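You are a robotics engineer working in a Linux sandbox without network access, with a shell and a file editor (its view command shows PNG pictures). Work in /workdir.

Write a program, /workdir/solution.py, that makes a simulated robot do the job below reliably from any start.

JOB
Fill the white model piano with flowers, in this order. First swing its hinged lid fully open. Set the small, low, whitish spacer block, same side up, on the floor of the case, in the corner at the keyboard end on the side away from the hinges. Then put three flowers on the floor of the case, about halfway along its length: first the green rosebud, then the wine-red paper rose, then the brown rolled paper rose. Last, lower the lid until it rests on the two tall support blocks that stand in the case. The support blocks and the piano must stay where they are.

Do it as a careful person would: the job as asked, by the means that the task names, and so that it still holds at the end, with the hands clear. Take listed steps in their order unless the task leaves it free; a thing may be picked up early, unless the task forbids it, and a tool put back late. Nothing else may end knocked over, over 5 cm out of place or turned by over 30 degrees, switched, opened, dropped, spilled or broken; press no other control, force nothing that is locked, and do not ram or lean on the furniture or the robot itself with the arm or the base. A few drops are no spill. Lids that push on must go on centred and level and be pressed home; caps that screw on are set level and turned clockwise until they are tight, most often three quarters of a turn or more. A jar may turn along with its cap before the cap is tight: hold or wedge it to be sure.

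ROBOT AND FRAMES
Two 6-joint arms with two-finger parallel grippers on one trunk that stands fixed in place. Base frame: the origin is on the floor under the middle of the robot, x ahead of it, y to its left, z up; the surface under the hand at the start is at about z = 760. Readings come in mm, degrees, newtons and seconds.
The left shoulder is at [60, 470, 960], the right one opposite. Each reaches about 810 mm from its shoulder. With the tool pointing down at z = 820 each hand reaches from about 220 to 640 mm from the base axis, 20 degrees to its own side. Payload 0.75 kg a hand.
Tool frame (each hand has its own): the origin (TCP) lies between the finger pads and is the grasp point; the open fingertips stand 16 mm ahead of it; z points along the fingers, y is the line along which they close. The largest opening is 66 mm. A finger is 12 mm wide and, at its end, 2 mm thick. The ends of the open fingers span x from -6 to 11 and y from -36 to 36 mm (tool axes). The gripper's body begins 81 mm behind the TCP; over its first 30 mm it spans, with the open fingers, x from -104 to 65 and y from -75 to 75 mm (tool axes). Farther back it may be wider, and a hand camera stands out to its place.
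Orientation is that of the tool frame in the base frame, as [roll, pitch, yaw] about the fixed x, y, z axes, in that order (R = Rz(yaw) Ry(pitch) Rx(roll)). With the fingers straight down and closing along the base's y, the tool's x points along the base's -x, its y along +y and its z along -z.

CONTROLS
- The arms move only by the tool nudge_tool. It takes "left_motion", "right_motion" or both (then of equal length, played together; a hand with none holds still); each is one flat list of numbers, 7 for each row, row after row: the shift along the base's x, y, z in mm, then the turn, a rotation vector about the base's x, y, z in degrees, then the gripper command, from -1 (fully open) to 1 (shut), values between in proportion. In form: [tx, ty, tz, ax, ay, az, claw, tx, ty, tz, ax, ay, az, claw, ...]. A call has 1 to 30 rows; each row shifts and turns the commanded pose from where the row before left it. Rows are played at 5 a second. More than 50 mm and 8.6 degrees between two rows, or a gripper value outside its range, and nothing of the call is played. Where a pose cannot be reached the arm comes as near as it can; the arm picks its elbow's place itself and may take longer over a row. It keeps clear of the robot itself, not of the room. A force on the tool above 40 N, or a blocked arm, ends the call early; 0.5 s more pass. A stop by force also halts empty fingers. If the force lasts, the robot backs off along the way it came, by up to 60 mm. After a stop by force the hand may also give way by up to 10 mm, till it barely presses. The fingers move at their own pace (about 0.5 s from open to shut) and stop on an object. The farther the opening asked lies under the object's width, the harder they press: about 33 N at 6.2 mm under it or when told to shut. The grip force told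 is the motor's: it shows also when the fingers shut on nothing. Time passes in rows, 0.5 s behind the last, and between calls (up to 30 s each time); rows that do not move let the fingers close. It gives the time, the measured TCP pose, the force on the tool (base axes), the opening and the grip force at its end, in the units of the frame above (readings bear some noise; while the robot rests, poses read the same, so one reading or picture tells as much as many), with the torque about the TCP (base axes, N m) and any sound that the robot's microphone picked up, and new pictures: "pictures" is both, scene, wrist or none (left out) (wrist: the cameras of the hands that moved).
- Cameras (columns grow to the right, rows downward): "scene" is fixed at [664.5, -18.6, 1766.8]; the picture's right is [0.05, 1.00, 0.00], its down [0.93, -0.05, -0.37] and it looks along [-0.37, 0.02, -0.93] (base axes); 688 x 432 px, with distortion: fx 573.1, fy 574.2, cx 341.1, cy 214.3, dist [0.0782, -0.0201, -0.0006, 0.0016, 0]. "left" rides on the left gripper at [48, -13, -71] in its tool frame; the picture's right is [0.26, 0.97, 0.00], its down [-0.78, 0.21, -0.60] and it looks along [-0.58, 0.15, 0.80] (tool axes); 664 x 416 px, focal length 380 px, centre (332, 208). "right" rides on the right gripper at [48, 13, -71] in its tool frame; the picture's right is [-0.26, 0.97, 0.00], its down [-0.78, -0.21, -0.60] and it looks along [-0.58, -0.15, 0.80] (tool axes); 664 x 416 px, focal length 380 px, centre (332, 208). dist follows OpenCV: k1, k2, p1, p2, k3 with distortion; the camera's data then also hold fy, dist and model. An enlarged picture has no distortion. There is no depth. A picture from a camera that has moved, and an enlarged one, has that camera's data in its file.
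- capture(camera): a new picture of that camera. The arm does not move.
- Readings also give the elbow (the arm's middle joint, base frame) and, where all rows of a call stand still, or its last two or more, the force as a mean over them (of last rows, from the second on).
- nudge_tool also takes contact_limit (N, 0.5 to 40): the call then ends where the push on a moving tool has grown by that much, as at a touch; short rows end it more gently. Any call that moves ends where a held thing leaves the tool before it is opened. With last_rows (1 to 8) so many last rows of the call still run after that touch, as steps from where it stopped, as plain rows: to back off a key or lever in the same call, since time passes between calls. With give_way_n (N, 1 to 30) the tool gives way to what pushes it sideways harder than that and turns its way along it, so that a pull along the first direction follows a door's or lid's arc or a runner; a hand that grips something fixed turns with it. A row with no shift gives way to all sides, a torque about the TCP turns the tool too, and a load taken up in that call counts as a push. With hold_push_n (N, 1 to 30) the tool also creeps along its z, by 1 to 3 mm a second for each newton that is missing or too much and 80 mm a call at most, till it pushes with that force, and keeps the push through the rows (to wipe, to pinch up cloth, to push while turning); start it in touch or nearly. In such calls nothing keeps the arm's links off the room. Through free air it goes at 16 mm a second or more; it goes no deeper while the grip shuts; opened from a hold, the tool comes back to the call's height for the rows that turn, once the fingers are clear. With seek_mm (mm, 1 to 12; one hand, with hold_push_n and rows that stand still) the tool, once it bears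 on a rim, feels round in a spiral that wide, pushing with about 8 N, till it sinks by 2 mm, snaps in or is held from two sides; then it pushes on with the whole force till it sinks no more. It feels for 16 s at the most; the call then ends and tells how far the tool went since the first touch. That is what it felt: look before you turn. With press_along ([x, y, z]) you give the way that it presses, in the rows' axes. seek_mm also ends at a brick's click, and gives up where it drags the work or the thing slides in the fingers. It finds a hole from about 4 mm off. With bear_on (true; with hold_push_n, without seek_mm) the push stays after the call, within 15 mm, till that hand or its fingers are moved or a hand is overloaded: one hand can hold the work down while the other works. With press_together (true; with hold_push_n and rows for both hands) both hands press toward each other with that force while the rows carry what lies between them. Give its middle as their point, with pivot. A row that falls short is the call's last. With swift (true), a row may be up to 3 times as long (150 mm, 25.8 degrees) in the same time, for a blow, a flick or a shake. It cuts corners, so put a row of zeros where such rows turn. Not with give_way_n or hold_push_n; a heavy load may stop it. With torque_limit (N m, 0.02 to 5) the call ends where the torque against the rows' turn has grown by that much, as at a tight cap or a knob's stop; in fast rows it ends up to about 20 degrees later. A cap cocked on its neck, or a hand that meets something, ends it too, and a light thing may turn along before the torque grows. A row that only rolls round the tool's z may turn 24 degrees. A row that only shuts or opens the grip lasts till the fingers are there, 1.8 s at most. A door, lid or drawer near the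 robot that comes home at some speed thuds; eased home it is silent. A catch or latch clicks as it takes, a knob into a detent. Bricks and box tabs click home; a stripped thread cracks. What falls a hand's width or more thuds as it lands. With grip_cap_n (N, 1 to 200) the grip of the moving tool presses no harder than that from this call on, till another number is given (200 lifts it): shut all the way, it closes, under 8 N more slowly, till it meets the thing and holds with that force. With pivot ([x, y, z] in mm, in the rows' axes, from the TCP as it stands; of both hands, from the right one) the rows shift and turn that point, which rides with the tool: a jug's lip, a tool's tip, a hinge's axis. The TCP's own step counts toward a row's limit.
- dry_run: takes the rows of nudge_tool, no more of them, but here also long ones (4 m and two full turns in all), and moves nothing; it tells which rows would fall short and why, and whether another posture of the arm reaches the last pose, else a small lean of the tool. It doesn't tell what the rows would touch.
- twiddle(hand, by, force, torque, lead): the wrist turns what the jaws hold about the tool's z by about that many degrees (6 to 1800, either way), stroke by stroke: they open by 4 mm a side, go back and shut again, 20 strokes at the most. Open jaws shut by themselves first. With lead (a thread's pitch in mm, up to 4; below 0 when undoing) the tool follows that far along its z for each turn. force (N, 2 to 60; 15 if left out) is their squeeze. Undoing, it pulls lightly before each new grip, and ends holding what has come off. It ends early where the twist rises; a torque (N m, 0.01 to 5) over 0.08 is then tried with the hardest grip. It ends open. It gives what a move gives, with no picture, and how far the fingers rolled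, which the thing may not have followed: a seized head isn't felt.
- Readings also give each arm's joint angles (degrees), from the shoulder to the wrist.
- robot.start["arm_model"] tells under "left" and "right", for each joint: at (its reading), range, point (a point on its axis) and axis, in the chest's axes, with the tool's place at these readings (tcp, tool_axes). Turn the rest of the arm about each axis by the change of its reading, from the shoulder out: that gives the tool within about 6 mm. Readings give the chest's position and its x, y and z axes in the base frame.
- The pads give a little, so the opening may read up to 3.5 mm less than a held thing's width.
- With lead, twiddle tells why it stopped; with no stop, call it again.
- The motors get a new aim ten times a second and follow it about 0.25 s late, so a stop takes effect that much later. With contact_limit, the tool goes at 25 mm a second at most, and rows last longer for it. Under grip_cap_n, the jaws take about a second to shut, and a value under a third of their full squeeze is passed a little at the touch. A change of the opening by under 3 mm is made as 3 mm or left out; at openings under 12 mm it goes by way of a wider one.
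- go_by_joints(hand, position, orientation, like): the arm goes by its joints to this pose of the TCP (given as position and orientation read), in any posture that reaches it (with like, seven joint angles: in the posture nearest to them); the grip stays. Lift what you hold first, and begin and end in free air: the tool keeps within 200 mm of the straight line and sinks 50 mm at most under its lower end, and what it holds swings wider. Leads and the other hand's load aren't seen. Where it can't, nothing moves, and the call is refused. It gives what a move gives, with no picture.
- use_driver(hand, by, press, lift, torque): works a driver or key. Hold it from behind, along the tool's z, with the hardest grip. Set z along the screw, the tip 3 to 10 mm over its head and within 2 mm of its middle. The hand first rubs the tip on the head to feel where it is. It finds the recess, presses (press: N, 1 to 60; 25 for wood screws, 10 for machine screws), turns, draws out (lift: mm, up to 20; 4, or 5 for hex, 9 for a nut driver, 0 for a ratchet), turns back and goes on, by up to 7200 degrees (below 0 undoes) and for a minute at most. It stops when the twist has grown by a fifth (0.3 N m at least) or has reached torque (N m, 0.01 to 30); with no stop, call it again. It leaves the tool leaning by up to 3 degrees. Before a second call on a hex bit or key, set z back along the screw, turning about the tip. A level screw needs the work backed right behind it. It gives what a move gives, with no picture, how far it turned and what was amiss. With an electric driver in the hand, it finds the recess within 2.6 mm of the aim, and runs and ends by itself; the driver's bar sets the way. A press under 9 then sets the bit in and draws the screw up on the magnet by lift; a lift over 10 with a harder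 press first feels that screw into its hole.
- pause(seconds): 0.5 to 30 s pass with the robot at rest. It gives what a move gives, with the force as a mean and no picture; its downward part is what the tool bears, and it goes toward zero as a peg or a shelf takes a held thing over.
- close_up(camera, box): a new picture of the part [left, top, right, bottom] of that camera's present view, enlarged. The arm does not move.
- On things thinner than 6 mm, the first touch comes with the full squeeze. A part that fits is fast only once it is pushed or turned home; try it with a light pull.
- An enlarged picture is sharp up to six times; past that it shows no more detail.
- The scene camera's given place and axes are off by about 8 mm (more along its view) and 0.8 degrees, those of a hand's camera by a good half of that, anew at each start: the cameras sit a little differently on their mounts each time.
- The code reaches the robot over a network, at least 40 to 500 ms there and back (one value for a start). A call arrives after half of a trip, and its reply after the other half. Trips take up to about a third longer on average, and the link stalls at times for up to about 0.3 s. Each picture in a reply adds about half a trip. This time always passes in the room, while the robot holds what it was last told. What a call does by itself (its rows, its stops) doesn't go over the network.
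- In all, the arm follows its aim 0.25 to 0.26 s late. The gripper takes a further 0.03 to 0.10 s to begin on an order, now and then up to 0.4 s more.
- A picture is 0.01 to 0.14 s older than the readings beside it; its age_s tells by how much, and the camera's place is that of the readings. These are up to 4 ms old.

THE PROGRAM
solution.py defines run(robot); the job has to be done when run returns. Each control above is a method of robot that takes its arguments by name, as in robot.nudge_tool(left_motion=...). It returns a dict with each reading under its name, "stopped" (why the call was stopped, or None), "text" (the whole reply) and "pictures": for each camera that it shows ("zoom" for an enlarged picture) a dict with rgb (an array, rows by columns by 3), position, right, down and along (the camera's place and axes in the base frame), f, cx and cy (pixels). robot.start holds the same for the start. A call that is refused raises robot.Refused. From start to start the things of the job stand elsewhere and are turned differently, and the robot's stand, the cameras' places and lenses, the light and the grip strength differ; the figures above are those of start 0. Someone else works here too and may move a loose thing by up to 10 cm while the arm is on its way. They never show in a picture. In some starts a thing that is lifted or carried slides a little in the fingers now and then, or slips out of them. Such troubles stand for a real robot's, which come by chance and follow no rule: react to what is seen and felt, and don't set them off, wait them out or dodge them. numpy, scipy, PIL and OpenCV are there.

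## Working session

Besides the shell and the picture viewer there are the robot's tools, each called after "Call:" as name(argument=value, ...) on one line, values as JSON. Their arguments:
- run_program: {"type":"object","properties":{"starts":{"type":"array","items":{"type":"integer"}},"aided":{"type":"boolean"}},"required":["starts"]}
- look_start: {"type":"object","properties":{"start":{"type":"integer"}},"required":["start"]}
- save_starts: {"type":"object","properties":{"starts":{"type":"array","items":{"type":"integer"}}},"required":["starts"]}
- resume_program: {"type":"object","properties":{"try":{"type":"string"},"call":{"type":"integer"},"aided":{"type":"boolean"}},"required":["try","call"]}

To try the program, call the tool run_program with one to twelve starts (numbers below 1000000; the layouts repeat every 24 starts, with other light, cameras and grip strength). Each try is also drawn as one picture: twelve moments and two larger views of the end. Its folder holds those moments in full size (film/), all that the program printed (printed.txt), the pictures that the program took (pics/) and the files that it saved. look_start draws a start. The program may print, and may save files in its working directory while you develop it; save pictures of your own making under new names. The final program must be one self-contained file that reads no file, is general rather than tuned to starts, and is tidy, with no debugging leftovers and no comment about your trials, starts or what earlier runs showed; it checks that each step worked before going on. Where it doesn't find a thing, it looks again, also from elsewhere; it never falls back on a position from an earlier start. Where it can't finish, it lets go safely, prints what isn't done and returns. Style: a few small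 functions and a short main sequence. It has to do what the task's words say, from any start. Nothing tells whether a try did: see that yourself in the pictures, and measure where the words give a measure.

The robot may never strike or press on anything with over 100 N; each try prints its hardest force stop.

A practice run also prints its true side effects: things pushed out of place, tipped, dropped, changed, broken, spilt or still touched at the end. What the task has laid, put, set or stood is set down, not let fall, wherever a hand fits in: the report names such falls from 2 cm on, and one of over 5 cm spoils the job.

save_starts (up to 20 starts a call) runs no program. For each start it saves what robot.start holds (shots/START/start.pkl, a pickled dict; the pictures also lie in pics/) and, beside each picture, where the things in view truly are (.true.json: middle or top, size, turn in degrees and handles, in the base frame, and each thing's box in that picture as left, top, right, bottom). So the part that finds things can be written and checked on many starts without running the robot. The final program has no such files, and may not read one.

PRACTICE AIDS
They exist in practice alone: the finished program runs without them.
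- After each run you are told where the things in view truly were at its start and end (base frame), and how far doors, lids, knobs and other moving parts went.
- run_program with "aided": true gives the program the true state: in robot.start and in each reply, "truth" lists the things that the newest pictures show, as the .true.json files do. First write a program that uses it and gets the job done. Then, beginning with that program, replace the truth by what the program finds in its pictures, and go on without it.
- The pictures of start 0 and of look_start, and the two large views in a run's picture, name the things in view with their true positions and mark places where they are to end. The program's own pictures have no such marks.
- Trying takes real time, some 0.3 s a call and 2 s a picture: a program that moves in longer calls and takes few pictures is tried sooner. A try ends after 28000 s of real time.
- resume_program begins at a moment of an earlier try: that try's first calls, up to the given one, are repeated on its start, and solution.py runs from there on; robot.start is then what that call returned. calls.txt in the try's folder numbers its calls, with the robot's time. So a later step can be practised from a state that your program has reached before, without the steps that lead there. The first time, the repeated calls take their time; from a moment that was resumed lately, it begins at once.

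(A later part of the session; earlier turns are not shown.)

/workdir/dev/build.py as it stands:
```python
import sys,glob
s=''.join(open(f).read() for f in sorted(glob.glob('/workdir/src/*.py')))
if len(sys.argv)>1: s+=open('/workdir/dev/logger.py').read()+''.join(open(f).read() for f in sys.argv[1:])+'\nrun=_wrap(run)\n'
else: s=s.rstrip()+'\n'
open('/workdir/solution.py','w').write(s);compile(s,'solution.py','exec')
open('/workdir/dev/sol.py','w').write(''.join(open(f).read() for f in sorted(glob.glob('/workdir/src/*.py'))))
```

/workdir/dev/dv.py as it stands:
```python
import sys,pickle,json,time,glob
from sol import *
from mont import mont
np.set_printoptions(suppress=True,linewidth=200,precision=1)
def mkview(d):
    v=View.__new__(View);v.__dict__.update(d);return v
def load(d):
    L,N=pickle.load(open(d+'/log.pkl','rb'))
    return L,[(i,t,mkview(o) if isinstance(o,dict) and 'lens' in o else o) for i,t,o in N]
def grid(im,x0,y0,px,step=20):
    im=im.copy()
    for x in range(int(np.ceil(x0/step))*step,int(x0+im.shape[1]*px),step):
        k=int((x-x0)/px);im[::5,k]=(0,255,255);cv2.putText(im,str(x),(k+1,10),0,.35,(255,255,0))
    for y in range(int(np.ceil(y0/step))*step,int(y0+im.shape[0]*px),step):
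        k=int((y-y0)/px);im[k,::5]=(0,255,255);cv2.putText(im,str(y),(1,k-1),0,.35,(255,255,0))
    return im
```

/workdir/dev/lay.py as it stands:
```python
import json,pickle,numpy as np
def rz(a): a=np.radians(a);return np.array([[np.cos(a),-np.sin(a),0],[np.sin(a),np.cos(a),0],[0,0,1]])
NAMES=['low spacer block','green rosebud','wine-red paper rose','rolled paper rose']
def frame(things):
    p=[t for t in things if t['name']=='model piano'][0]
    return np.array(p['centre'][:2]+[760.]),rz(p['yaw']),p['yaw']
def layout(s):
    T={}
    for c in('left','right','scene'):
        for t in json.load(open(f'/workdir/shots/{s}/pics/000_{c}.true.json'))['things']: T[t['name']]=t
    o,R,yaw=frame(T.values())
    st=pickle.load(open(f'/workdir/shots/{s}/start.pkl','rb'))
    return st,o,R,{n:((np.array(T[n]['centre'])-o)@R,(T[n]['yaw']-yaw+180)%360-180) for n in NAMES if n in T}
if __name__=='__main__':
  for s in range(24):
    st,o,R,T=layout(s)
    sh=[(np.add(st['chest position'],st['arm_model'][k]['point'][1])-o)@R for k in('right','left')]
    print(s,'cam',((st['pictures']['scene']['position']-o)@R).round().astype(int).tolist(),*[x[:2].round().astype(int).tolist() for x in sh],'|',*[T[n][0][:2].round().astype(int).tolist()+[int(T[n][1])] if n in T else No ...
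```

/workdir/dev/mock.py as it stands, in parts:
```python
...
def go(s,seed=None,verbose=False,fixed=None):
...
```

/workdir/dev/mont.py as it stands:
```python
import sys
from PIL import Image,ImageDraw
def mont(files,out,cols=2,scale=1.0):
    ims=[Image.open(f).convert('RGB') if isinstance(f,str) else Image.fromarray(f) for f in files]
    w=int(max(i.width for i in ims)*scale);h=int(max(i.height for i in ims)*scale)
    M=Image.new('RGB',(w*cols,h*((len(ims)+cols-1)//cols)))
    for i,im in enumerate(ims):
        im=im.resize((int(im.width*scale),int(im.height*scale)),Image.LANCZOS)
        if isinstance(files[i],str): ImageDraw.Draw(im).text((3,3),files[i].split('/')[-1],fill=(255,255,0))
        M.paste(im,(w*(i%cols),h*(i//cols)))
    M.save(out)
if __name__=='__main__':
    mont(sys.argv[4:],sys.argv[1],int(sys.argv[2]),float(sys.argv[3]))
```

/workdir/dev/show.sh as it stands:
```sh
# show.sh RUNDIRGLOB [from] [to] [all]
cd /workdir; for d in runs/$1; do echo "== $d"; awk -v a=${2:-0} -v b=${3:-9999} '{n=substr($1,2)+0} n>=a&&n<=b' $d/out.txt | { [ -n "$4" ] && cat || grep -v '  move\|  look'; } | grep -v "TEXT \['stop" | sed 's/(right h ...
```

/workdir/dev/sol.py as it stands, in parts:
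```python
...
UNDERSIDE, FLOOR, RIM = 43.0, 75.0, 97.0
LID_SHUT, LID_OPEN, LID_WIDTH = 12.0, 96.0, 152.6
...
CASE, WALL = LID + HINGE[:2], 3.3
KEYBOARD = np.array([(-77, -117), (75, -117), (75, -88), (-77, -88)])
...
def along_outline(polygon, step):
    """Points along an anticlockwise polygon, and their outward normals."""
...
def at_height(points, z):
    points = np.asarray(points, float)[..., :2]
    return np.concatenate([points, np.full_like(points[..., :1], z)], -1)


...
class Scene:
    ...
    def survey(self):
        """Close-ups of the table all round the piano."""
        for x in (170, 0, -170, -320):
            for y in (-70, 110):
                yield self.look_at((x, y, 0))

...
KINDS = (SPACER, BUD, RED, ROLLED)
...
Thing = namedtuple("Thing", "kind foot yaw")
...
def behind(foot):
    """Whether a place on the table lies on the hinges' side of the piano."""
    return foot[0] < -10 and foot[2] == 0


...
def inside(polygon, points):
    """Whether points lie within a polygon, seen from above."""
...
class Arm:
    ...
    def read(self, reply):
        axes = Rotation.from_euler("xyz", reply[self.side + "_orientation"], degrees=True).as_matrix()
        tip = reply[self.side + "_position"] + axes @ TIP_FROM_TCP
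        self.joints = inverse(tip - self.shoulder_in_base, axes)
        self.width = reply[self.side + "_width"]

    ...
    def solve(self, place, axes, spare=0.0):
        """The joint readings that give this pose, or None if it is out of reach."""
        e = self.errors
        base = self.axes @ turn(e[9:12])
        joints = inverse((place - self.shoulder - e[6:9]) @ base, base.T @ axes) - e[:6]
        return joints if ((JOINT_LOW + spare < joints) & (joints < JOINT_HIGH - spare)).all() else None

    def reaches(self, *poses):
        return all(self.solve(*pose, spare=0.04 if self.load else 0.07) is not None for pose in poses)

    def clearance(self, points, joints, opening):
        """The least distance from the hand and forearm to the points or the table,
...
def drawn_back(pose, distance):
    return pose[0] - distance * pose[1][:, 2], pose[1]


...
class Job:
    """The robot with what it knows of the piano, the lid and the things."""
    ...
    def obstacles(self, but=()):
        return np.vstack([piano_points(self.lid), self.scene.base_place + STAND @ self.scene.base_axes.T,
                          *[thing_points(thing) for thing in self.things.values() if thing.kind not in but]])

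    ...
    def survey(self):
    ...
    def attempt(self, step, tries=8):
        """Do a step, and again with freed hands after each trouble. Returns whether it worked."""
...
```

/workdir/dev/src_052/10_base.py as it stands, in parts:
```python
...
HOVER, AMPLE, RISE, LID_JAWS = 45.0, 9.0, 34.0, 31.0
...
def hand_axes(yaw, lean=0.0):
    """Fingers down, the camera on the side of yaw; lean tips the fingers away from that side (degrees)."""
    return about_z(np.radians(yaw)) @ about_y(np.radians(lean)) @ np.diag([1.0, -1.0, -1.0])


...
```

```bash
cd /workdir/dev && cat m5.py | head -30; python3 m5.py '04[7-9]*' 2>&1 | cut -c1-200 | head -30;  python3 m5.py '050*' 2>&1 | cut -c1-200 | head
```

```text
"""jumps of things between calls"""
from dv import *
from lay import NAMES,rz
seen={};tot=set()
for d in sorted(glob.glob('../runs/'+sys.argv[1])):
    try: L,N=load(d);p=[t for t in L[0][2]['truth'] if t['name']=='model piano'][0]
    except Exception: continue
    st=d.split('start')[1];last={}
    if len(L)>150: tot.add(st)
    for i,(c,k,r) in enumerate(L):
        for t in r.get('truth') or []:
            if t['name'] in NAMES:
                q=(np.array(t['centre'])-[*p['centre'][:2],760])@rz(p['yaw']);n=t['name']
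                if n in last and n not in last.get('done',[]):
                    j,o,y=last[n]
                    if np.linalg.norm(q-o)>15:
                        last.setdefault('done',[]).append(n)
                        if abs(q[2]-o[2])<1.5: seen.setdefault((st,n[:5]),f'{d[8:11]} [{j}-{i}] {o[:2].round()} -> {q[:2].round()} d {np.linalg.norm(q-o):.0f}')
                last[n]=(i,q,t['yaw'])
for k,v in seen.items(): print(*k,v)
print(len(tot))
100 wine- 048 [158-159] [113.  16.] -> [101. -69.] d 85
108 low s 048 [60-61] [119. -44.] -> [86. 12.] d 65
111 rolle 048 [31-32] [-127. -126.] -> [ -40. -135.] d 87
109 wine- 049 [80-81] [116. -37.] -> [54. -6.] d 69
113 wine- 049 [88-89] [121.  -1.] -> [25. -1.] d 95
31
113 wine- 050 [71-72] [121.  -1.] -> [185.  39.] d 75
124 green 050 [80-81] [145. -69.] -> [189. -93.] d 50
126 rolle 050 [29-30] [ -58. -168.] -> [ -28. -121.] d 56
12
```

```bash
cd /workdir/dev && grep -n "PRINT" ../runs/052_start119/out.txt | cut -c1-200; cat x22.py; cat g1.py
```

```text
46:[205] PRINT Trouble: the wine-red paper rose is not in the right hand
199:[844] PRINT Trouble: the wine-red paper rose is not in the right hand

# ---- dev: carry the red rose to and fro
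def run(robot):
    job=Job(robot);job.survey();job.use(job.main)
    for n in range(10):
        def hop():
            t=job.find(RED);arm=job.main;arm.grasps=[]
            near=np.array([(175,60,0),(150,-60,0)][n%2],float)
            feet=[f for f in islice(job.bare_feet(near,RED),0,100,10)]
            job.carry(arm,RED,feet)
        job.attempt(hop,2)
    job.attempt(job.park,2)
"""per call: width, grip force, true place of a thing: g1.py RUN idx from to"""
from dv import *
from lay import NAMES,rz
d=glob.glob('../runs/'+sys.argv[1])[0];L,N=load(d);n=NAMES[int(sys.argv[2])]
p=[t for t in L[0][2]['truth'] if t['name']=='model piano'][0]
M={}
for l in open(d+'/out.txt'):
    if '  move' in l:
        a=[np.array(x.split(']')[0].split(),float) for x in l.split('[')[2:4]];M[int(l[1:l.index(']')])]=a[0]+a[1]
for i in range(int(sys.argv[3]),int(sys.argv[4])+1):
    c,k,r=L[i];s='left' if 'left_motion' in k else 'right'
    t=[t for t in r.get('truth') or [] if t['name']==n]
    print(i,c[:5],len(k.get(s+'_motion',[]))//7,r.get('time'),'w',r.get(s+'_width'),'f',r.get(s+'_grasp_force'),M.get(i,''),*(['T',(np.array(t[0]['centre'])-[*p['centre'][:2],760])@rz(p['yaw']),t[0]['yaw']+135,t[0]['tilt']] if t else []),(r.get('stopped') or '')[:18])
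```

```bash
cd /workdir/dev && cat > mc.py <<'E'
"""where do moved things end?"""
from dv import *
from lay import layout,NAMES
rng=np.random.default_rng(1);S=[]
ring=np.vstack([along_outline(CASE,1)[0],along_outline(KEYBOARD.astype(float),1)[0]]);ring=ring[(np.abs(ring[:,1]+88.2)>1)|(np.abs(ring[:,0])>73)]
for s in range(24):
    st,o,R,T=layout(s)
    W={k:at_height(T[n][0],0) for k,n in zip(KINDS,NAMES)}
    edge=(np.array([488,-78,760.])-o)@R+[237,-177,0]
    sh=[(np.array([60,y,760.])-o)@R for y in(470,-470)]
    for i,k in enumerate(KINDS):
        for _ in range(100):
            while 1:
                a=rng.uniform(0,7);f=W[k]+rng.uniform(50,100)*np.array([np.cos(a),np.sin(a),0])
                if f[0]<edge[0]-15 and f[1]>edge[1]+12 and all(np.linalg.norm(f-t)>40 for q,t in W.items() if q is not k): break
            d=np.linalg.norm(ring-f[:2],axis=1).min()*(1 if inside(CASE,f) or inside(KEYBOARD,f) else -1)
            S.append((s,i,*f[:2],d,min(np.linalg.norm(f-x) for x in sh)))
S=np.array(S);np.save('mc.npy',S)
for i in range(4):
    A=S[S[:,1]==i];print(KINDS[i].name,np.histogram(A[:,4],[-999,-20,-10,0,10,20,30,99])[0]/len(A),np.histogram(A[:,5],[0,660,680,700,720,740,760,999])[0]/len(A))
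E
python3 -c "
import numpy as np
exec(open('mc.py').read().replace('from lay','np.set_printoptions(precision=3)\nfrom lay'))"
```

```text
spacer block [0.847 0.06  0.043 0.025 0.012 0.008 0.005] [1. 0. 0. 0. 0. 0. 0.]
green rosebud [0.665 0.075 0.071 0.084 0.056 0.033 0.016] [1. 0. 0. 0. 0. 0. 0.]
wine-red paper rose [0.757 0.061 0.07  0.055 0.033 0.016 0.008] [1. 0. 0. 0. 0. 0. 0.]
rolled paper rose [0.843 0.04  0.029 0.037 0.026 0.017 0.008] [0.82  0.09  0.046 0.023 0.013 0.006 0.   ]
```

```bash
cd /workdir/dev; python3 g1.py '052_start119' 2 150 206 | awk '$3>1 || NR%8==0 || /T/' | cut -c1-150 | tail -22; echo; python3 g1.py '052_start119' 2 800 845 | awk '$3>1 || NR%8==0 || /T/' | cut -c1-150 | tail -16; grep -n "plan_grasp\|match" ../runs/052_start119/out.txt | sed 's/plan_grasp.*->/plan ->/' | cut -c1-170 | head -30
```

```text
185 nudge 1 227.8 w 26.6 f 0.4  T [202.9  61.5  14. ] 263.0 0 
186 nudge 1 228.7 w 26.6 f 0.4  T [202.9  61.5  14. ] 262.0 0 
187 nudge 1 229.8 w 26.6 f 0.4  T [202.9  61.5  14. ] 262.0 0 
188 nudge 1 230.6 w 26.6 f 0.7  T [202.9  61.5  14. ] 262.0 0 
189 nudge 1 231.5 w 26.6 f 0.1  T [202.9  61.5  14. ] 262.0 0 
190 nudge 1 232.4 w 26.6 f 0.1  T [202.9  61.5  14. ] 262.0 0 
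191 nudge 1 233.2 w 26.6 f 0.7  T [202.9  61.5  14. ] 262.0 0 
192 nudge 6 235.1 w 26.6 f 0.6 [200.1  61.2  12.9] T [202.2  60.8  21. ] 263.0 0 
193 nudge 1 236.0 w 26.6 f 0.8  T [202.2  60.8  21. ] 263.0 0 
194 nudge 1 236.9 w 26.6 f 0.2  T [202.2  60.8  21. ] 263.0 0 
195 nudge 1 237.7 w 26.6 f 0.6  T [202.2  60.8  21. ] 263.0 0 
196 nudge 1 238.6 w 26.6 f 0.1  T [202.2  60.8  21. ] 263.0 0 
197 nudge 1 239.5 w 26.6 f 0.4  T [202.2  60.8  21. ] 263.0 0 
198 nudge 1 240.4 w 26.6 f 0.1  T [202.2  60.8  21. ] 262.0 0 
199 nudge 1 241.2 w 26.6 f 0.5  T [202.2  60.8  21. ] 262.0 0 
200 nudge 1 242.1 w 26.6 f 0.3  T [202.2  60.8  21. ] 262.0 0 
201 nudge 9 244.6 w 26.6 f 0.0 [198.9  62.4  29.7] T [201.5  61.5  37. ] 263.0 0 
202 nudge 1 245.5 w 26.6 f 0.5  T [201.5  61.5  37. ] 263.0 0 
203 nudge 12 249.9 w 26.5 f 0.0 [158.5 -53.3  24. ] T [166.9 -55.2  14. ] 306.0 0 
204 nudge 1 250.8 w 26.5 f 0.1  T [166.9 -55.2  14. ] 306.0 0 
205 nudge 1 252.8 w 26.5 f 0.0  T [166.9 -55.2  14. ] 306.0 0 
206 nudge 1 254.9 w 26.5 f 0.1  T [166.9 -55.2  14. ] 306.0 0 

830 nudge 1 1030.9 w 26.1 f 0.2  T [159.8 -55.2  14. ] 120.0 0 
831 nudge 6 1032.8 w 26.1 f 0.7 [159.  -55.3  12.1] T [159.1 -55.9  19. ] 120.0 0 
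832 nudge 1 1033.6 w 26.1 f 0.6  T [159.1 -55.9  19. ] 120.0 0 
833 nudge 1 1034.5 w 26.1 f 0.4  T [159.8 -55.2  19. ] 120.0 0 
834 nudge 1 1035.4 w 26.1 f 0.7  T [159.8 -55.2  19. ] 120.0 0 
835 nudge 1 1036.3 w 26.1 f 0.9  T [159.8 -55.2  19. ] 120.0 0 
836 nudge 1 1037.1 w 26.1 f 0.3  T [159.8 -55.2  19. ] 120.0 0 
837 nudge 1 1038.0 w 26.1 f 0.8  T [159.8 -55.2  19. ] 120.0 0 
838 nudge 1 1038.9 w 26.1 f 0.4  T [159.8 -55.2  19. ] 120.0 0 
839 nudge 1 1039.8 w 26.1 f 0.1  T [159.8 -55.2  19. ] 120.0 0 
840 nudge 9 1042.3 w 26.1 f 0.4 [157.7 -54.5  30.4] T [157.7 -54.4  38. ] 120.0 0 
841 nudge 1 1043.2 w 26.1 f 0.7  T [157.7 -54.4  38. ] 120.0 0 
842 nudge 24 1049.8 w 25.9 f 0.0 [200.5  60.3  24. ] T [159.8 -45.3  14. ] 131.0 0 
843 nudge 1 1050.7 w 25.9 f 0.1  T [159.8 -45.3  14. ] 131.0 0 
844 nudge 1 1052.6 w 25.9 f 0.0  T [159.8 -45.3  14. ] 131.0 0 
845 nudge 1 1054.4 w 25.9 f 0.1  T [159.8 -45.3  14. ] 131.0 0 
12:[32] plan -> [109.8  -7.9   0. ] yaw -39 lean 45 open 42 room 3.3 (1s)
15:[34] match   wine-r  -> 0.91 [112.7  -9.3   0. ] -39 TRUE [111.   -9.2  14. ] tilt 0 (0s)
33:[142] plan -> [199.9  60.9   0. ] yaw 4 lean 0 open 49 room 18.0 (1s)
36:[144] match   wine-r  -> 0.87 [201.8  61.2   0. ] 8 TRUE [202.2  59.4  14. ] tilt 0 (0s)
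53:[212] plan -> [163.4 -53.3   0. ] yaw 211 lean -5 open 49 room 17.8 (1s)
56:[214] match   wine-r  -> 0.94 [164.2 -53.    0. ] 36 TRUE [166.9 -55.2  14. ] tilt 0 (0s)
72:[286] plan -> [149.8 -58.8   0. ] yaw 171 lean -10 open 49 room 17.0 (0s)
75:[289] match   wine-r  -> 0.94 [150.4 -57.9   0. ] -9 TRUE [151.3 -60.8  14. ] tilt 0 (0s)
92:[351] plan -> [198.7  58.3   0. ] yaw 8 lean 0 open 49 room 18.0 (1s)
95:[353] match   wine-r  -> 0.93 [200.9  59.    0. ] -2 TRUE [200.1  60.1  14. ] tilt 0 (0s)
110:[413] plan -> [158.6 -56.    0. ] yaw 223 lean -10 open 49 room 17.4 (0s)
113:[415] match   wine-r  -> 0.86 [159.6 -55.5   0. ] 45 TRUE [159.1 -55.9  14. ] tilt 0 (0s)
128:[493] plan -> [198.2  60.1   0. ] yaw -5 lean 0 open 49 room 18.0 (0s)
131:[495] match   wine-r  -> 0.87 [199.8  60.5   0. ] -1 TRUE [200.1  58.7  14. ] tilt 0 (0s)
146:[564] plan -> [157.9 -53.9   0. ] yaw 212 lean -10 open 49 room 17.0 (0s)
149:[566] match   wine-r  -> 0.93 [159.1 -53.4   0. ] 42 TRUE [160.5 -55.9  14. ] tilt 0 (0s)
165:[645] plan -> [199.   58.4   0. ] yaw 15 lean 0 open 49 room 18.0 (1s)
168:[647] match   wine-r  -> 0.93 [201.2  59.3   0. ] 3 TRUE [200.1  60.1  14. ] tilt 0 (0s)
186:[772] plan -> [159.9 -54.3   0. ] yaw 220 lean -10 open 49 room 18.0 (0s)
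189:[774] match   wine-r  -> 0.86 [160.6 -54.    0. ] 43 TRUE [160.5 -54.4  14. ] tilt 0 (0s)
206:[863] plan -> [159.3 -45.1   0. ] yaw 230 lean -10 open 49 room 18.0 (0s)
209:[865] match   wine-r  -> 0.86 [159.8 -45.2   0. ] 50 TRUE [159.8 -45.3  14. ] tilt 0 (0s)
224:[943] plan -> [197.4  59.9   0. ] yaw -5 lean 0 open 49 room 18.0 (0s)
227:[945] match   wine-r  -> 0.87 [199.2  60.4   0. ] -2 TRUE [200.1  58.7  14. ] tilt 0 (0s)
```

```bash
cd /workdir && python3 dev/build.py >/dev/null; cd dev && cat > mc2.py <<'E'
"""planner on moved things near/under the piano or far: mc2.py part  (needs mc.npy)"""
import mock,sol,io,contextlib
from dv import *
S=np.load('mc.npy');rng=np.random.default_rng(0)
I=rng.permutation(np.where(eval(sys.argv[2]))[0])[:int(sys.argv[3])][int(sys.argv[1])::2]
def one(robot):
    job=Job(robot);job.survey();k=KINDS[i]
    ok=job.attempt(job.gather,1)
    job.lid=LID_OPEN
    for q in KINDS[:i]: job.things[q]=Thing(q,at_height(q.goal,FLOOR),0)
    ok=ok and job.attempt(partial(job.put,k),2)
    res.append(ok)
sol.run=one
for n in I:
    s,i,x,y,d,far=S[n];i=int(i);res=[];yaw=np.random.default_rng(n).uniform(0,360)
    fx={q:Thing(q,at_height(q.goal,FLOOR),0) for q in KINDS[:i]};fx[KINDS[i]]=Thing(KINDS[i],np.array([x,y,0]),yaw)
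    o=io.StringIO()
    with contextlib.redirect_stdout(o): mock.go(int(s),None,True,fx)
    print(n,f'L{s:.0f} {KINDS[i].name[:5]} ({x:.0f},{y:.0f}) yaw {yaw:.0f} depth {d:.0f} far {far:.0f}','ok' if res and res[0] else 'FAIL',re.sub(r'HIGH[^e]*e[0-9-]*','',o.getvalue().strip())[6:150],flush=True)
E
sed -i '2s/.*/import mock,sol,io,contextlib,re/' mc2.py; export OMP_NUM_THREADS=1 OPENBLAS_NUM_THREADS=1; (timeout 550 python3 mc2.py 0 'S[:,4]>-8' 60 >/tmp/b1 2>&1 & timeout 550 python3 mc2.py 1 'S[:,4]>-8' 60 >/tmp/b2 2>&1; wait); cat /tmp/b1 /tmp/b2 | sort -k8 -n | cut -d' ' -f1-11 | cut -c1-100
```

```text
7298 L18 space (44,49) yaw 65 depth -8 far 541 ok
1449 L3 wine- (79,-122) yaw 41 depth -7 far 510 FAIL
8130 L20 green (73,-124) yaw 70 depth -7 far 517 FAIL
945 L2 green (42,-124) yaw 182 depth -7 far 570 FAIL
1899 L4 wine- (51,-14) yaw 330 depth -6 far 529 FAIL
114 L0 green (41,15) yaw 262 depth -5 far 541 FAIL
4515 L11 green (80,-102) yaw 184 depth -5 far 506 FAIL
6648 L16 wine- (79,-118) yaw 244 depth -5 far 509 FAIL
4091 L10 space (60,-23) yaw 207 depth -4 far 519 ok
7615 L19 space (33,90) yaw 154 depth -4 far 558 ok
214 L0 wine- (39,40) yaw 34 depth -3 far 545 FAIL
4632 L11 wine- (78,-90) yaw 356 depth -3 far 506 FAIL
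7025 L17 wine- (75,-38) yaw 318 depth -3 far 505 FAIL
1013 L2 wine- (72,-36) yaw 286 depth -2 far 558 FAIL
4533 L11 green (40,-119) yaw 178 depth -2 far 548 FAIL
3176 L7 rolle (-80,-61) yaw 101 depth -1 far 629 FAIL
4577 L11 green (54,-118) yaw 312 depth -1 far 534 FAIL
8646 L21 wine- (32,-118) yaw 19 depth -1 far 556 FAIL
7805 L19 wine- (62,-29) yaw 105 depth 1 far 518 FAIL
2729 L6 rolle (-75,-83) yaw 316 depth 3 far 607 FAIL
3717 L9 green (71,-99) yaw 5 depth 4 far 514 FAIL
4581 L11 green (71,-112) yaw 81 depth 4 far 516 FAIL
7163 L17 rolle (-73,-97) yaw 173 depth 4 far 593 FAIL
1476 L3 wine- (69,-67) yaw 203 depth 5 far 513 FAIL
5744 L14 green (59,-34) yaw 248 depth 6 far 521 FAIL
8806 L22 space (26,83) yaw 151 depth 6 far 576 ok
4641 L11 wine- (51,-30) yaw 19 depth 7 far 529 FAIL
6212 L15 wine- (24,-110) yaw 306 depth 7 far 562 FAIL
4946 L12 green (21,-109) yaw 164 depth 8 far 565 FAIL
6563 L16 green (47,-109) yaw 246 depth 8 far 539 FAIL
510 L1 green (66,-95) yaw 206 depth 9 far 514 FAIL
6297 L15 wine- (60,-41) yaw 202 depth 11 far 520 FAIL
8518 L21 green (64,-58) yaw 101 depth 11 far 517 FAIL
8911 L22 green (64,-105) yaw 137 depth 11 far 516 FAIL
6094 L15 space (63,-64) yaw 23 depth 12 far 519 FAIL
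5141 L12 rolle (-65,-30) yaw 130 depth 13 far 645 FAIL
6110 L15 green (57,-104) yaw 219 depth 13 far 529 FAIL
6184 L15 green (61,-83) yaw 248 depth 13 far 522 FAIL
6246 L15 wine- (28,-104) yaw 124 depth 13 far 557 FAIL
6340 L15 rolle (-61,-92) yaw 255 depth 13 far 599 FAIL
6511 L16 green (62,-95) yaw 190 depth 13 far 522 FAIL
7701 L19 green (60,-64) yaw 81 depth 15 far 521 FAIL
958 L2 green (59,-77) yaw 212 depth 15 far 574 FAIL
8958 L22 green (58,-86) yaw 297 depth 16 far 522 FAIL
5503 L13 rolle (-58,-96) yaw 94 depth 18 far 595 FAIL
7130 L17 rolle (-7,-99) yaw 173 depth 18 far 591 FAIL
8549 L21 green (56,-99) yaw 49 depth 18 far 529 FAIL
1036 L2 wine- (55,-54) yaw 106 depth 19 far 575 FAIL
3414 L8 wine- (55,-55) yaw 17 depth 19 far 526 FAIL
8928 L22 green (-27,-98) yaw 251 depth 19 far 607 FAIL
3341 L8 green (32,-96) yaw 33 depth 21 far 552 FAIL
7939 L19 rolle (-37,-96) yaw 47 depth 21 far 597 FAIL
7293 L18 space (12,39) yaw 268 depth 23 far 571 FAIL
3693 L9 space (12,53) yaw 346 depth 24 far 573 FAIL
8546 L21 green (49,-67) yaw 259 depth 25 far 532 FAIL
5462 L13 wine- (48,-69) yaw 328 depth 26 far 534 FAIL
8571 L21 green (47,-78) yaw 300 depth 27 far 535 FAIL
5343 L13 green (36,-66) yaw 320 depth 38 far 545 FAIL
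8579 L21 green (23,-60) yaw 354 depth 47 far 557 FAIL
3497 L8 wine- (21,-67) yaw 124 depth 50 far 560 FAIL
```

```bash
cd /workdir/dev && python3 - <<'E'
s=open('mc2.py').read()
s=s.replace("job=Job(robot);job.survey();k=KINDS[i]\n    ok=job.attempt(job.gather,1)","job=Job(robot);job.lid=LID_OPEN;job.survey();k=KINDS[i];job.lid=LID_SHUT\n    ok=i<3 or not behind(job.things[k].foot) or job.attempt(partial(job.bring_near,k),1)")
open('mc2.py','w').write(s)
E
cat > mc2.sh <<'E'
# mc2.sh 'condition on S' count
export OMP_NUM_THREADS=1 OPENBLAS_NUM_THREADS=1; cd /workdir/dev
python3 mc2.py 0 "$1" $2 >/tmp/b1 2>&1 & python3 mc2.py 1 "$1" $2 >/tmp/b2 2>&1; wait; cat /tmp/b1 /tmp/b2 | sort -k${K:-8} -n | sed 's/Trouble: //g; s/ paper rose//g; s/  */ /g' | cut -c1-${W:-110}
E
bash mc2.sh '(S[:,4]>-15)&(S[:,4]<20)' 50
```

```text
Still running in the background as job /tmp/bash_jobs.1000/c1deffe3466e (pid 15277).
```

```bash
cat /tmp/b1 /tmp/b2 | sort -k8 -n | sed 's/Trouble: //g; s/ paper rose//g; s/  */ /g' | cut -c1-130; ps aux | grep mc2.py | head -3 | cut -c1-120
```

```text
6836 L17 space (74,-20) yaw 50 depth -15 far 506 ok e s 30 1 > 9[90 60] | s 15 9 > 2 | [0, 0, 117] 65 s cpu 2
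3887 L9 wine- (85,-40) yaw 28 depth -13 far 495 ok w 30 10 > 5 | [0, 0, 114] 42 s cpu 1
4644 L11 wine- (72,-21) yaw 343 depth -12 far 508 ok e w 35 1 > 5 | [0, 0, 114] 43 s cpu 2
3492 L8 wine- (86,-96) yaw 19 depth -11 far 498 ok w 25 3 > 3 | [0, 0, 115] 42 s cpu 2
2994 L7 green (65,-127) yaw 33 depth -10 far 525 ok g-35 13 > 8 | [0, 0, 165] 51 s cpu 2
3350 L8 green (35,-127) yaw 197 depth -10 far 554 ok g-25 6 > 6 | [0, 0, 122] 53 s cpu 2
5344 L13 green (63,-127) yaw 1 depth -10 far 526 ok e g-35 12 > 8 | [0, 0, 165] 50 s cpu 2
9010 L22 wine- (85,-109) yaw 115 depth -10 far 496 ok e w-30 4 > 5 | [0, 0, 114] 51 s cpu 1
955 L2 green (84,-83) yaw 73 depth -10 far 549 ok g-30 0 > 5 | [0, 0, 117] 54 s cpu 2
6439 L16 space (45,10) yaw 201 depth -9 far 536 ok e s 50 0 > 9[70 25] | s 30 13 > 0 | [0, 0, 117] 68 s cpu 2
7296 L18 space (66,-21) yaw 78 depth -9 far 514 ok e s 35 0 > 9[130 20] | s -5 11 > 4 | [0, 0, 116] 69 s cpu 3
4612 L11 wine- (81,-43) yaw 174 depth -8 far 499 ok e w 25 4 > 3 | [0, 0, 115] 41 s cpu 1
3771 L9 green (37,-124) yaw 136 depth -7 far 552 ok g-25 5 > 6 | [0, 0, 122] 53 s cpu 2
1316 L3 green (80,-113) yaw 186 depth -5 far 508 ok g-35 9 > 8 | [0, 0, 117] 51 s cpu 2
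2250 L5 wine- (79,-85) yaw 140 depth -5 far 554 ok w-40 1 > 0 | [0, 0, 115] 48 s cpu 3
6692 L16 wine- (78,-44) yaw 9 depth -5 far 502 ok e w 25 3 > 3 | [0, 0, 115] 41 s cpu 1
721 L1 rolle (-54,-122) yaw 135 depth -5 far 618 ok r 35 8 > 9[ 10 -150] | r 30 18 > 5 | [0, 0, 118] 79 s cpu 3
4091 L10 space (60,-23) yaw 207 depth -4 far 519 ok e s 35 1 >-1 | [0, 0, 117] 41 s cpu 1
5442 L13 wine- (78,-87) yaw 53 depth -4 far 505 ok e w-35 0 > 2 | [0, 0, 114] 52 s cpu 2
2640 L6 wine- (53,-19) yaw 303 depth -3 far 527 ok w-40 0 > 0 | [0, 0, 115] 43 s cpu 2
4645 L11 wine- (74,-38) yaw 129 depth -3 far 506 ok e w 30 0 > 5 | [0, 0, 114] 42 s cpu 2
7326 L18 green (3,-120) yaw 268 depth -3 far 577 ok e g-40 -1 > 4 | [86, 0, 117] 55 s cpu 2
3041 L7 wine- (75,-84) yaw 91 depth -1 far 508 ok w-40 0 > 0 | [0, 0, 115] 54 s cpu 2
5229 L13 space (36,73) yaw 106 depth -1 far 553 ok e s 30 2 >-0 | [0, 0, 117] 40 s cpu 1
6159 L15 green (75,-74) yaw 165 depth -1 far 507 ok e g-40 -1 > 4 | [0, 0, 117] 43 s cpu 2
4141 L10 green (67,-116) yaw 104 depth 1 far 521 ok e g-35 10 > 8 | [0, 0, 165] 51 s cpu 2
439 L1 space (67,-34) yaw 350 depth 1 far 514 ok s 40 0 > 9[130 20] | s -5 12 > 4 | [0, 0, 116] 72 s cpu 3
3434 L8 wine- (72,-61) yaw 76 depth 2 far 509 ok w-40 -0 > 0 | [0, 0, 115] 43 s cpu 2
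5571 L13 rolle (-75,-108) yaw 317 depth 2 far 582 ok e r-40 11 > 9[ 20 -150] | r 30 18 > 5 | [84, 0, 119] 94 s cpu 3
7112 L17 rolle (-76,-85) yaw 91 depth 2 far 606 ok e r 50 1 > 9[ 20 -150] | r 30 18 > 5 | [0, 0, 165] 85 s cpu 3
8299 L20 wine- (33,62) yaw 35 depth 2 far 554 ok e w-40 1 > 0 | [0, 0, 115] 43 s cpu 2
8566 L21 green (-12,-114) yaw 244 depth 3 far 581 FAIL e !!no hand reaches the green rosebud !!no hand reaches the green rosebud [
1334 L3 green (71,-106) yaw 351 depth 4 far 515 FAIL g-35 7 > 8 | !!the right arm has no clear way > 8 | !!the right arm has no cl
2251 L5 wine- (68,-42) yaw 304 depth 4 far 562 FAIL w 45 0 >-0 | !!the right arm has no clear way >-0 | !!the right arm has no cle
2788 L6 rolle (-62,-112) yaw 283 depth 5 far 579 ok r-35 6 > 9[ 20 -150] | r 30 18 > 5 | [0, 0, 119] 82 s cpu 3
7194 L17 rolle (-74,-80) yaw 88 depth 5 far 610 ok e r 50 1 > 9[ 20 -150] | r 30 18 > 5 | [0, 0, 165] 85 s cpu 3
4260 L10 wine- (52,-29) yaw 240 depth 6 far 528 FAIL e !!no hand reaches the wine-red !!no hand reaches the wine-red [0, 0, 0] 27 
7257 L18 space (28,13) yaw 276 depth 7 far 553 FAIL e !!no hand reaches the spacer block !!no hand reaches the spacer block [0, 0,
4065 L10 space (28,48) yaw 187 depth 8 far 557 FAIL e !!no hand reaches the spacer block !!no hand reaches the spacer block [0, 0,
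1353 L3 green (66,-96) yaw 166 depth 9 far 518 FAIL g-35 1 > 8 | !!the right arm has no clear way > 8 | !!the right arm has no cle
9426 L23 wine- (27,32) yaw 289 depth 9 far 556 FAIL e !!no hand reaches the wine-red !!no hand reaches the wine-red [0, 0, 0] 27 s
3797 L9 green (65,-97) yaw 340 depth 10 far 520 FAIL g-40 2 > 4 | !!the right arm has no clear way > 4 | !!the right arm has no cl
2734 L6 rolle (-22,-106) yaw 164 depth 11 far 587 FAIL r 45 -1 > 9[ 20 -150] | !!the left arm has no clear way [0, 0, 32] 27 s cpu
6449 L16 space (53,-37) yaw 72 depth 11 far 527 ok e s 50 0 > 9[130 -25] | s 10 14 > 3 | [0, 0, 116] 73 s cpu 3
6593 L16 green (24,-105) yaw 274 depth 12 far 561 FAIL e !!no hand reaches the green rosebud !!no hand reaches the green rosebud [
7480 L18 wine- (59,-83) yaw 138 depth 15 far 524 FAIL e !!no hand reaches the wine-red !!no hand reaches the wine-red [0, 0, 0] 27
2167 L5 green (23,-100) yaw 306 depth 17 far 593 FAIL !!no hand reaches the green rosebud !!no hand reaches the green rosebud [0, 
7735 L19 green (57,-76) yaw 355 depth 17 far 525 FAIL e !!no hand reaches the green rosebud !!no hand reaches the green rosebud [0
3036 L7 wine- (55,-59) yaw 169 depth 19 far 526 FAIL !!no hand reaches the wine-red !!no hand reaches the wine-red [0, 0, 0] 27 s 
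6290 L15 wine- (32,-98) yaw 118 depth 19 far 552 FAIL e !!no hand reaches the wine-red !!no hand reaches the wine-red [0, 0, 0] 27
agent    15613  0.0  0.0   4320  2648 ?        S    06:27   0:00 grep mc2.py
```

```bash
cd /workdir/dev; cat > mc3.py <<'E'
"""how far under the edge do the tips get?"""
import mock,sol
from dv import *
def one(robot):
    job=Job(robot);job.survey();job.lid=float(sys.argv[2]);job.things={}
    pts=job.obstacles()
    for e,n in [((36,60),(1,0)),((36,20),(1,0)),((46,-17),(.65,.76)),((66,-32),(.65,.76)),((74,-55),(1,0)),((74,-90),(1,0)),((50,-117),(0,-1)),((10,-117),(0,-1)),((-40,-117),(0,-1)),((-78,-90),(-1,0)),((-78,-20),(-1,0))]:
        line=f'{e}'
        for arm in job.arms:
            b=None
            for d in range(20,-6,-2):
                tip=np.array([*(np.array(e)-d*np.array(n)),7.])
                for lean,yaw in product((55,50,45,40,35,30,-30,-35,-40),range(0,360,10)):
                    pose=tip,hand_axes(yaw,lean)
                    if arm.reaches(pose,drawn_back(pose,HOVER)) and arm.clearance(pts,arm.solve(*pose),36)>0: b=(d,lean,yaw);break
                if b: break
            line+=f'  {arm.side} {b}'
        print(line)
sol.run=one;mock.go(int(sys.argv[1]),None,True)
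E
python3 mc3.py 0 96; grep -n -A8 "def hand_axes" ../src/10_base.py; cat x21.py
```

```text
(36, 60)  right (10, 55, 30)  left None
(36, 20)  right (-2, 55, 30)  left None
(46, -17)  right (2, 55, 40)  left None
(66, -32)  right (20, 55, 40)  left None
(74, -55)  right (14, 55, 40)  left None
(74, -90)  right (0, 45, 340)  left None
(50, -117)  right (6, 45, 280)  left (6, 45, 280)
(10, -117)  right (-2, 45, 290)  left (4, 45, 280)
(-40, -117)  right None  left (2, 50, 290)
(-78, -90)  right None  left (16, 55, 230)
(-78, -20)  right None  left None
0 None [0, 0, 0] 7 s cpu 14
86:def hand_axes(yaw, lean=0.0):
87-    """Fingers down, the camera on the side of yaw; lean tips the fingers away from that side (degrees)."""
88-    return about_z(np.radians(yaw)) @ about_y(np.radians(lean)) @ np.diag([1.0, -1.0, -1.0])
89-
90-
91-def lid_axes(angle):
92-    """Columns: outward along the lid, along the hinge, out of the lid's top."""
93-    return about_y(-np.radians(angle))
94-

# ---- dev: plant a thing near/under the piano after the lid is open
import os as _os
_CASES=[(ROLLED,-74,-109),(ROLLED,-28,-119),(ROLLED,40,-120),(RED,54,0),(RED,44,45),(SPACER,52,30),(SPACER,84,-60),(BUD,80,-108),(BUD,52,14)]
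_swing=Job.swing_lid
def _plant(job,goal):
    global room_beside
    _swing(job,goal)
    n=int(_os.getcwd().split('start')[-1])-140
    if goal!=LID_OPEN or not 0<=n<len(_CASES) or hasattr(job,'planted'): return
    job.planted=1
    kind,x,y=_CASES[n];foot=np.array([x,y,0.]);arm=job.helper if x<45 and y<0 else job.main
    old=job.find(kind);job.use(arm)
    rb,room_beside=room_beside,lambda *a:99
    try:
        job.take(arm,kind,[foot]);points=job.obstacles([kind])
        r=best_release(arm,points,kind,[foot],arm.load.lean,arm.width+kind.parting)
    finally: room_beside=rb
    say('PLANT',_show(r))
    out=(r.pose[0]+1.3*off_piano(foot),r.pose[1])
    job.travel(arm,raised(out,22));arm.look();arm.settle(raised(out,6),2);arm.slide(raised(r.pose,4),step=4);arm.settle(raised(r.pose,2),1.5)
    arm.let_go();arm.slide(drawn_back(arm.pose(),HOVER),step=6);job.things[kind]=old;say('PLANTED')
Job.swing_lid=_plant
```

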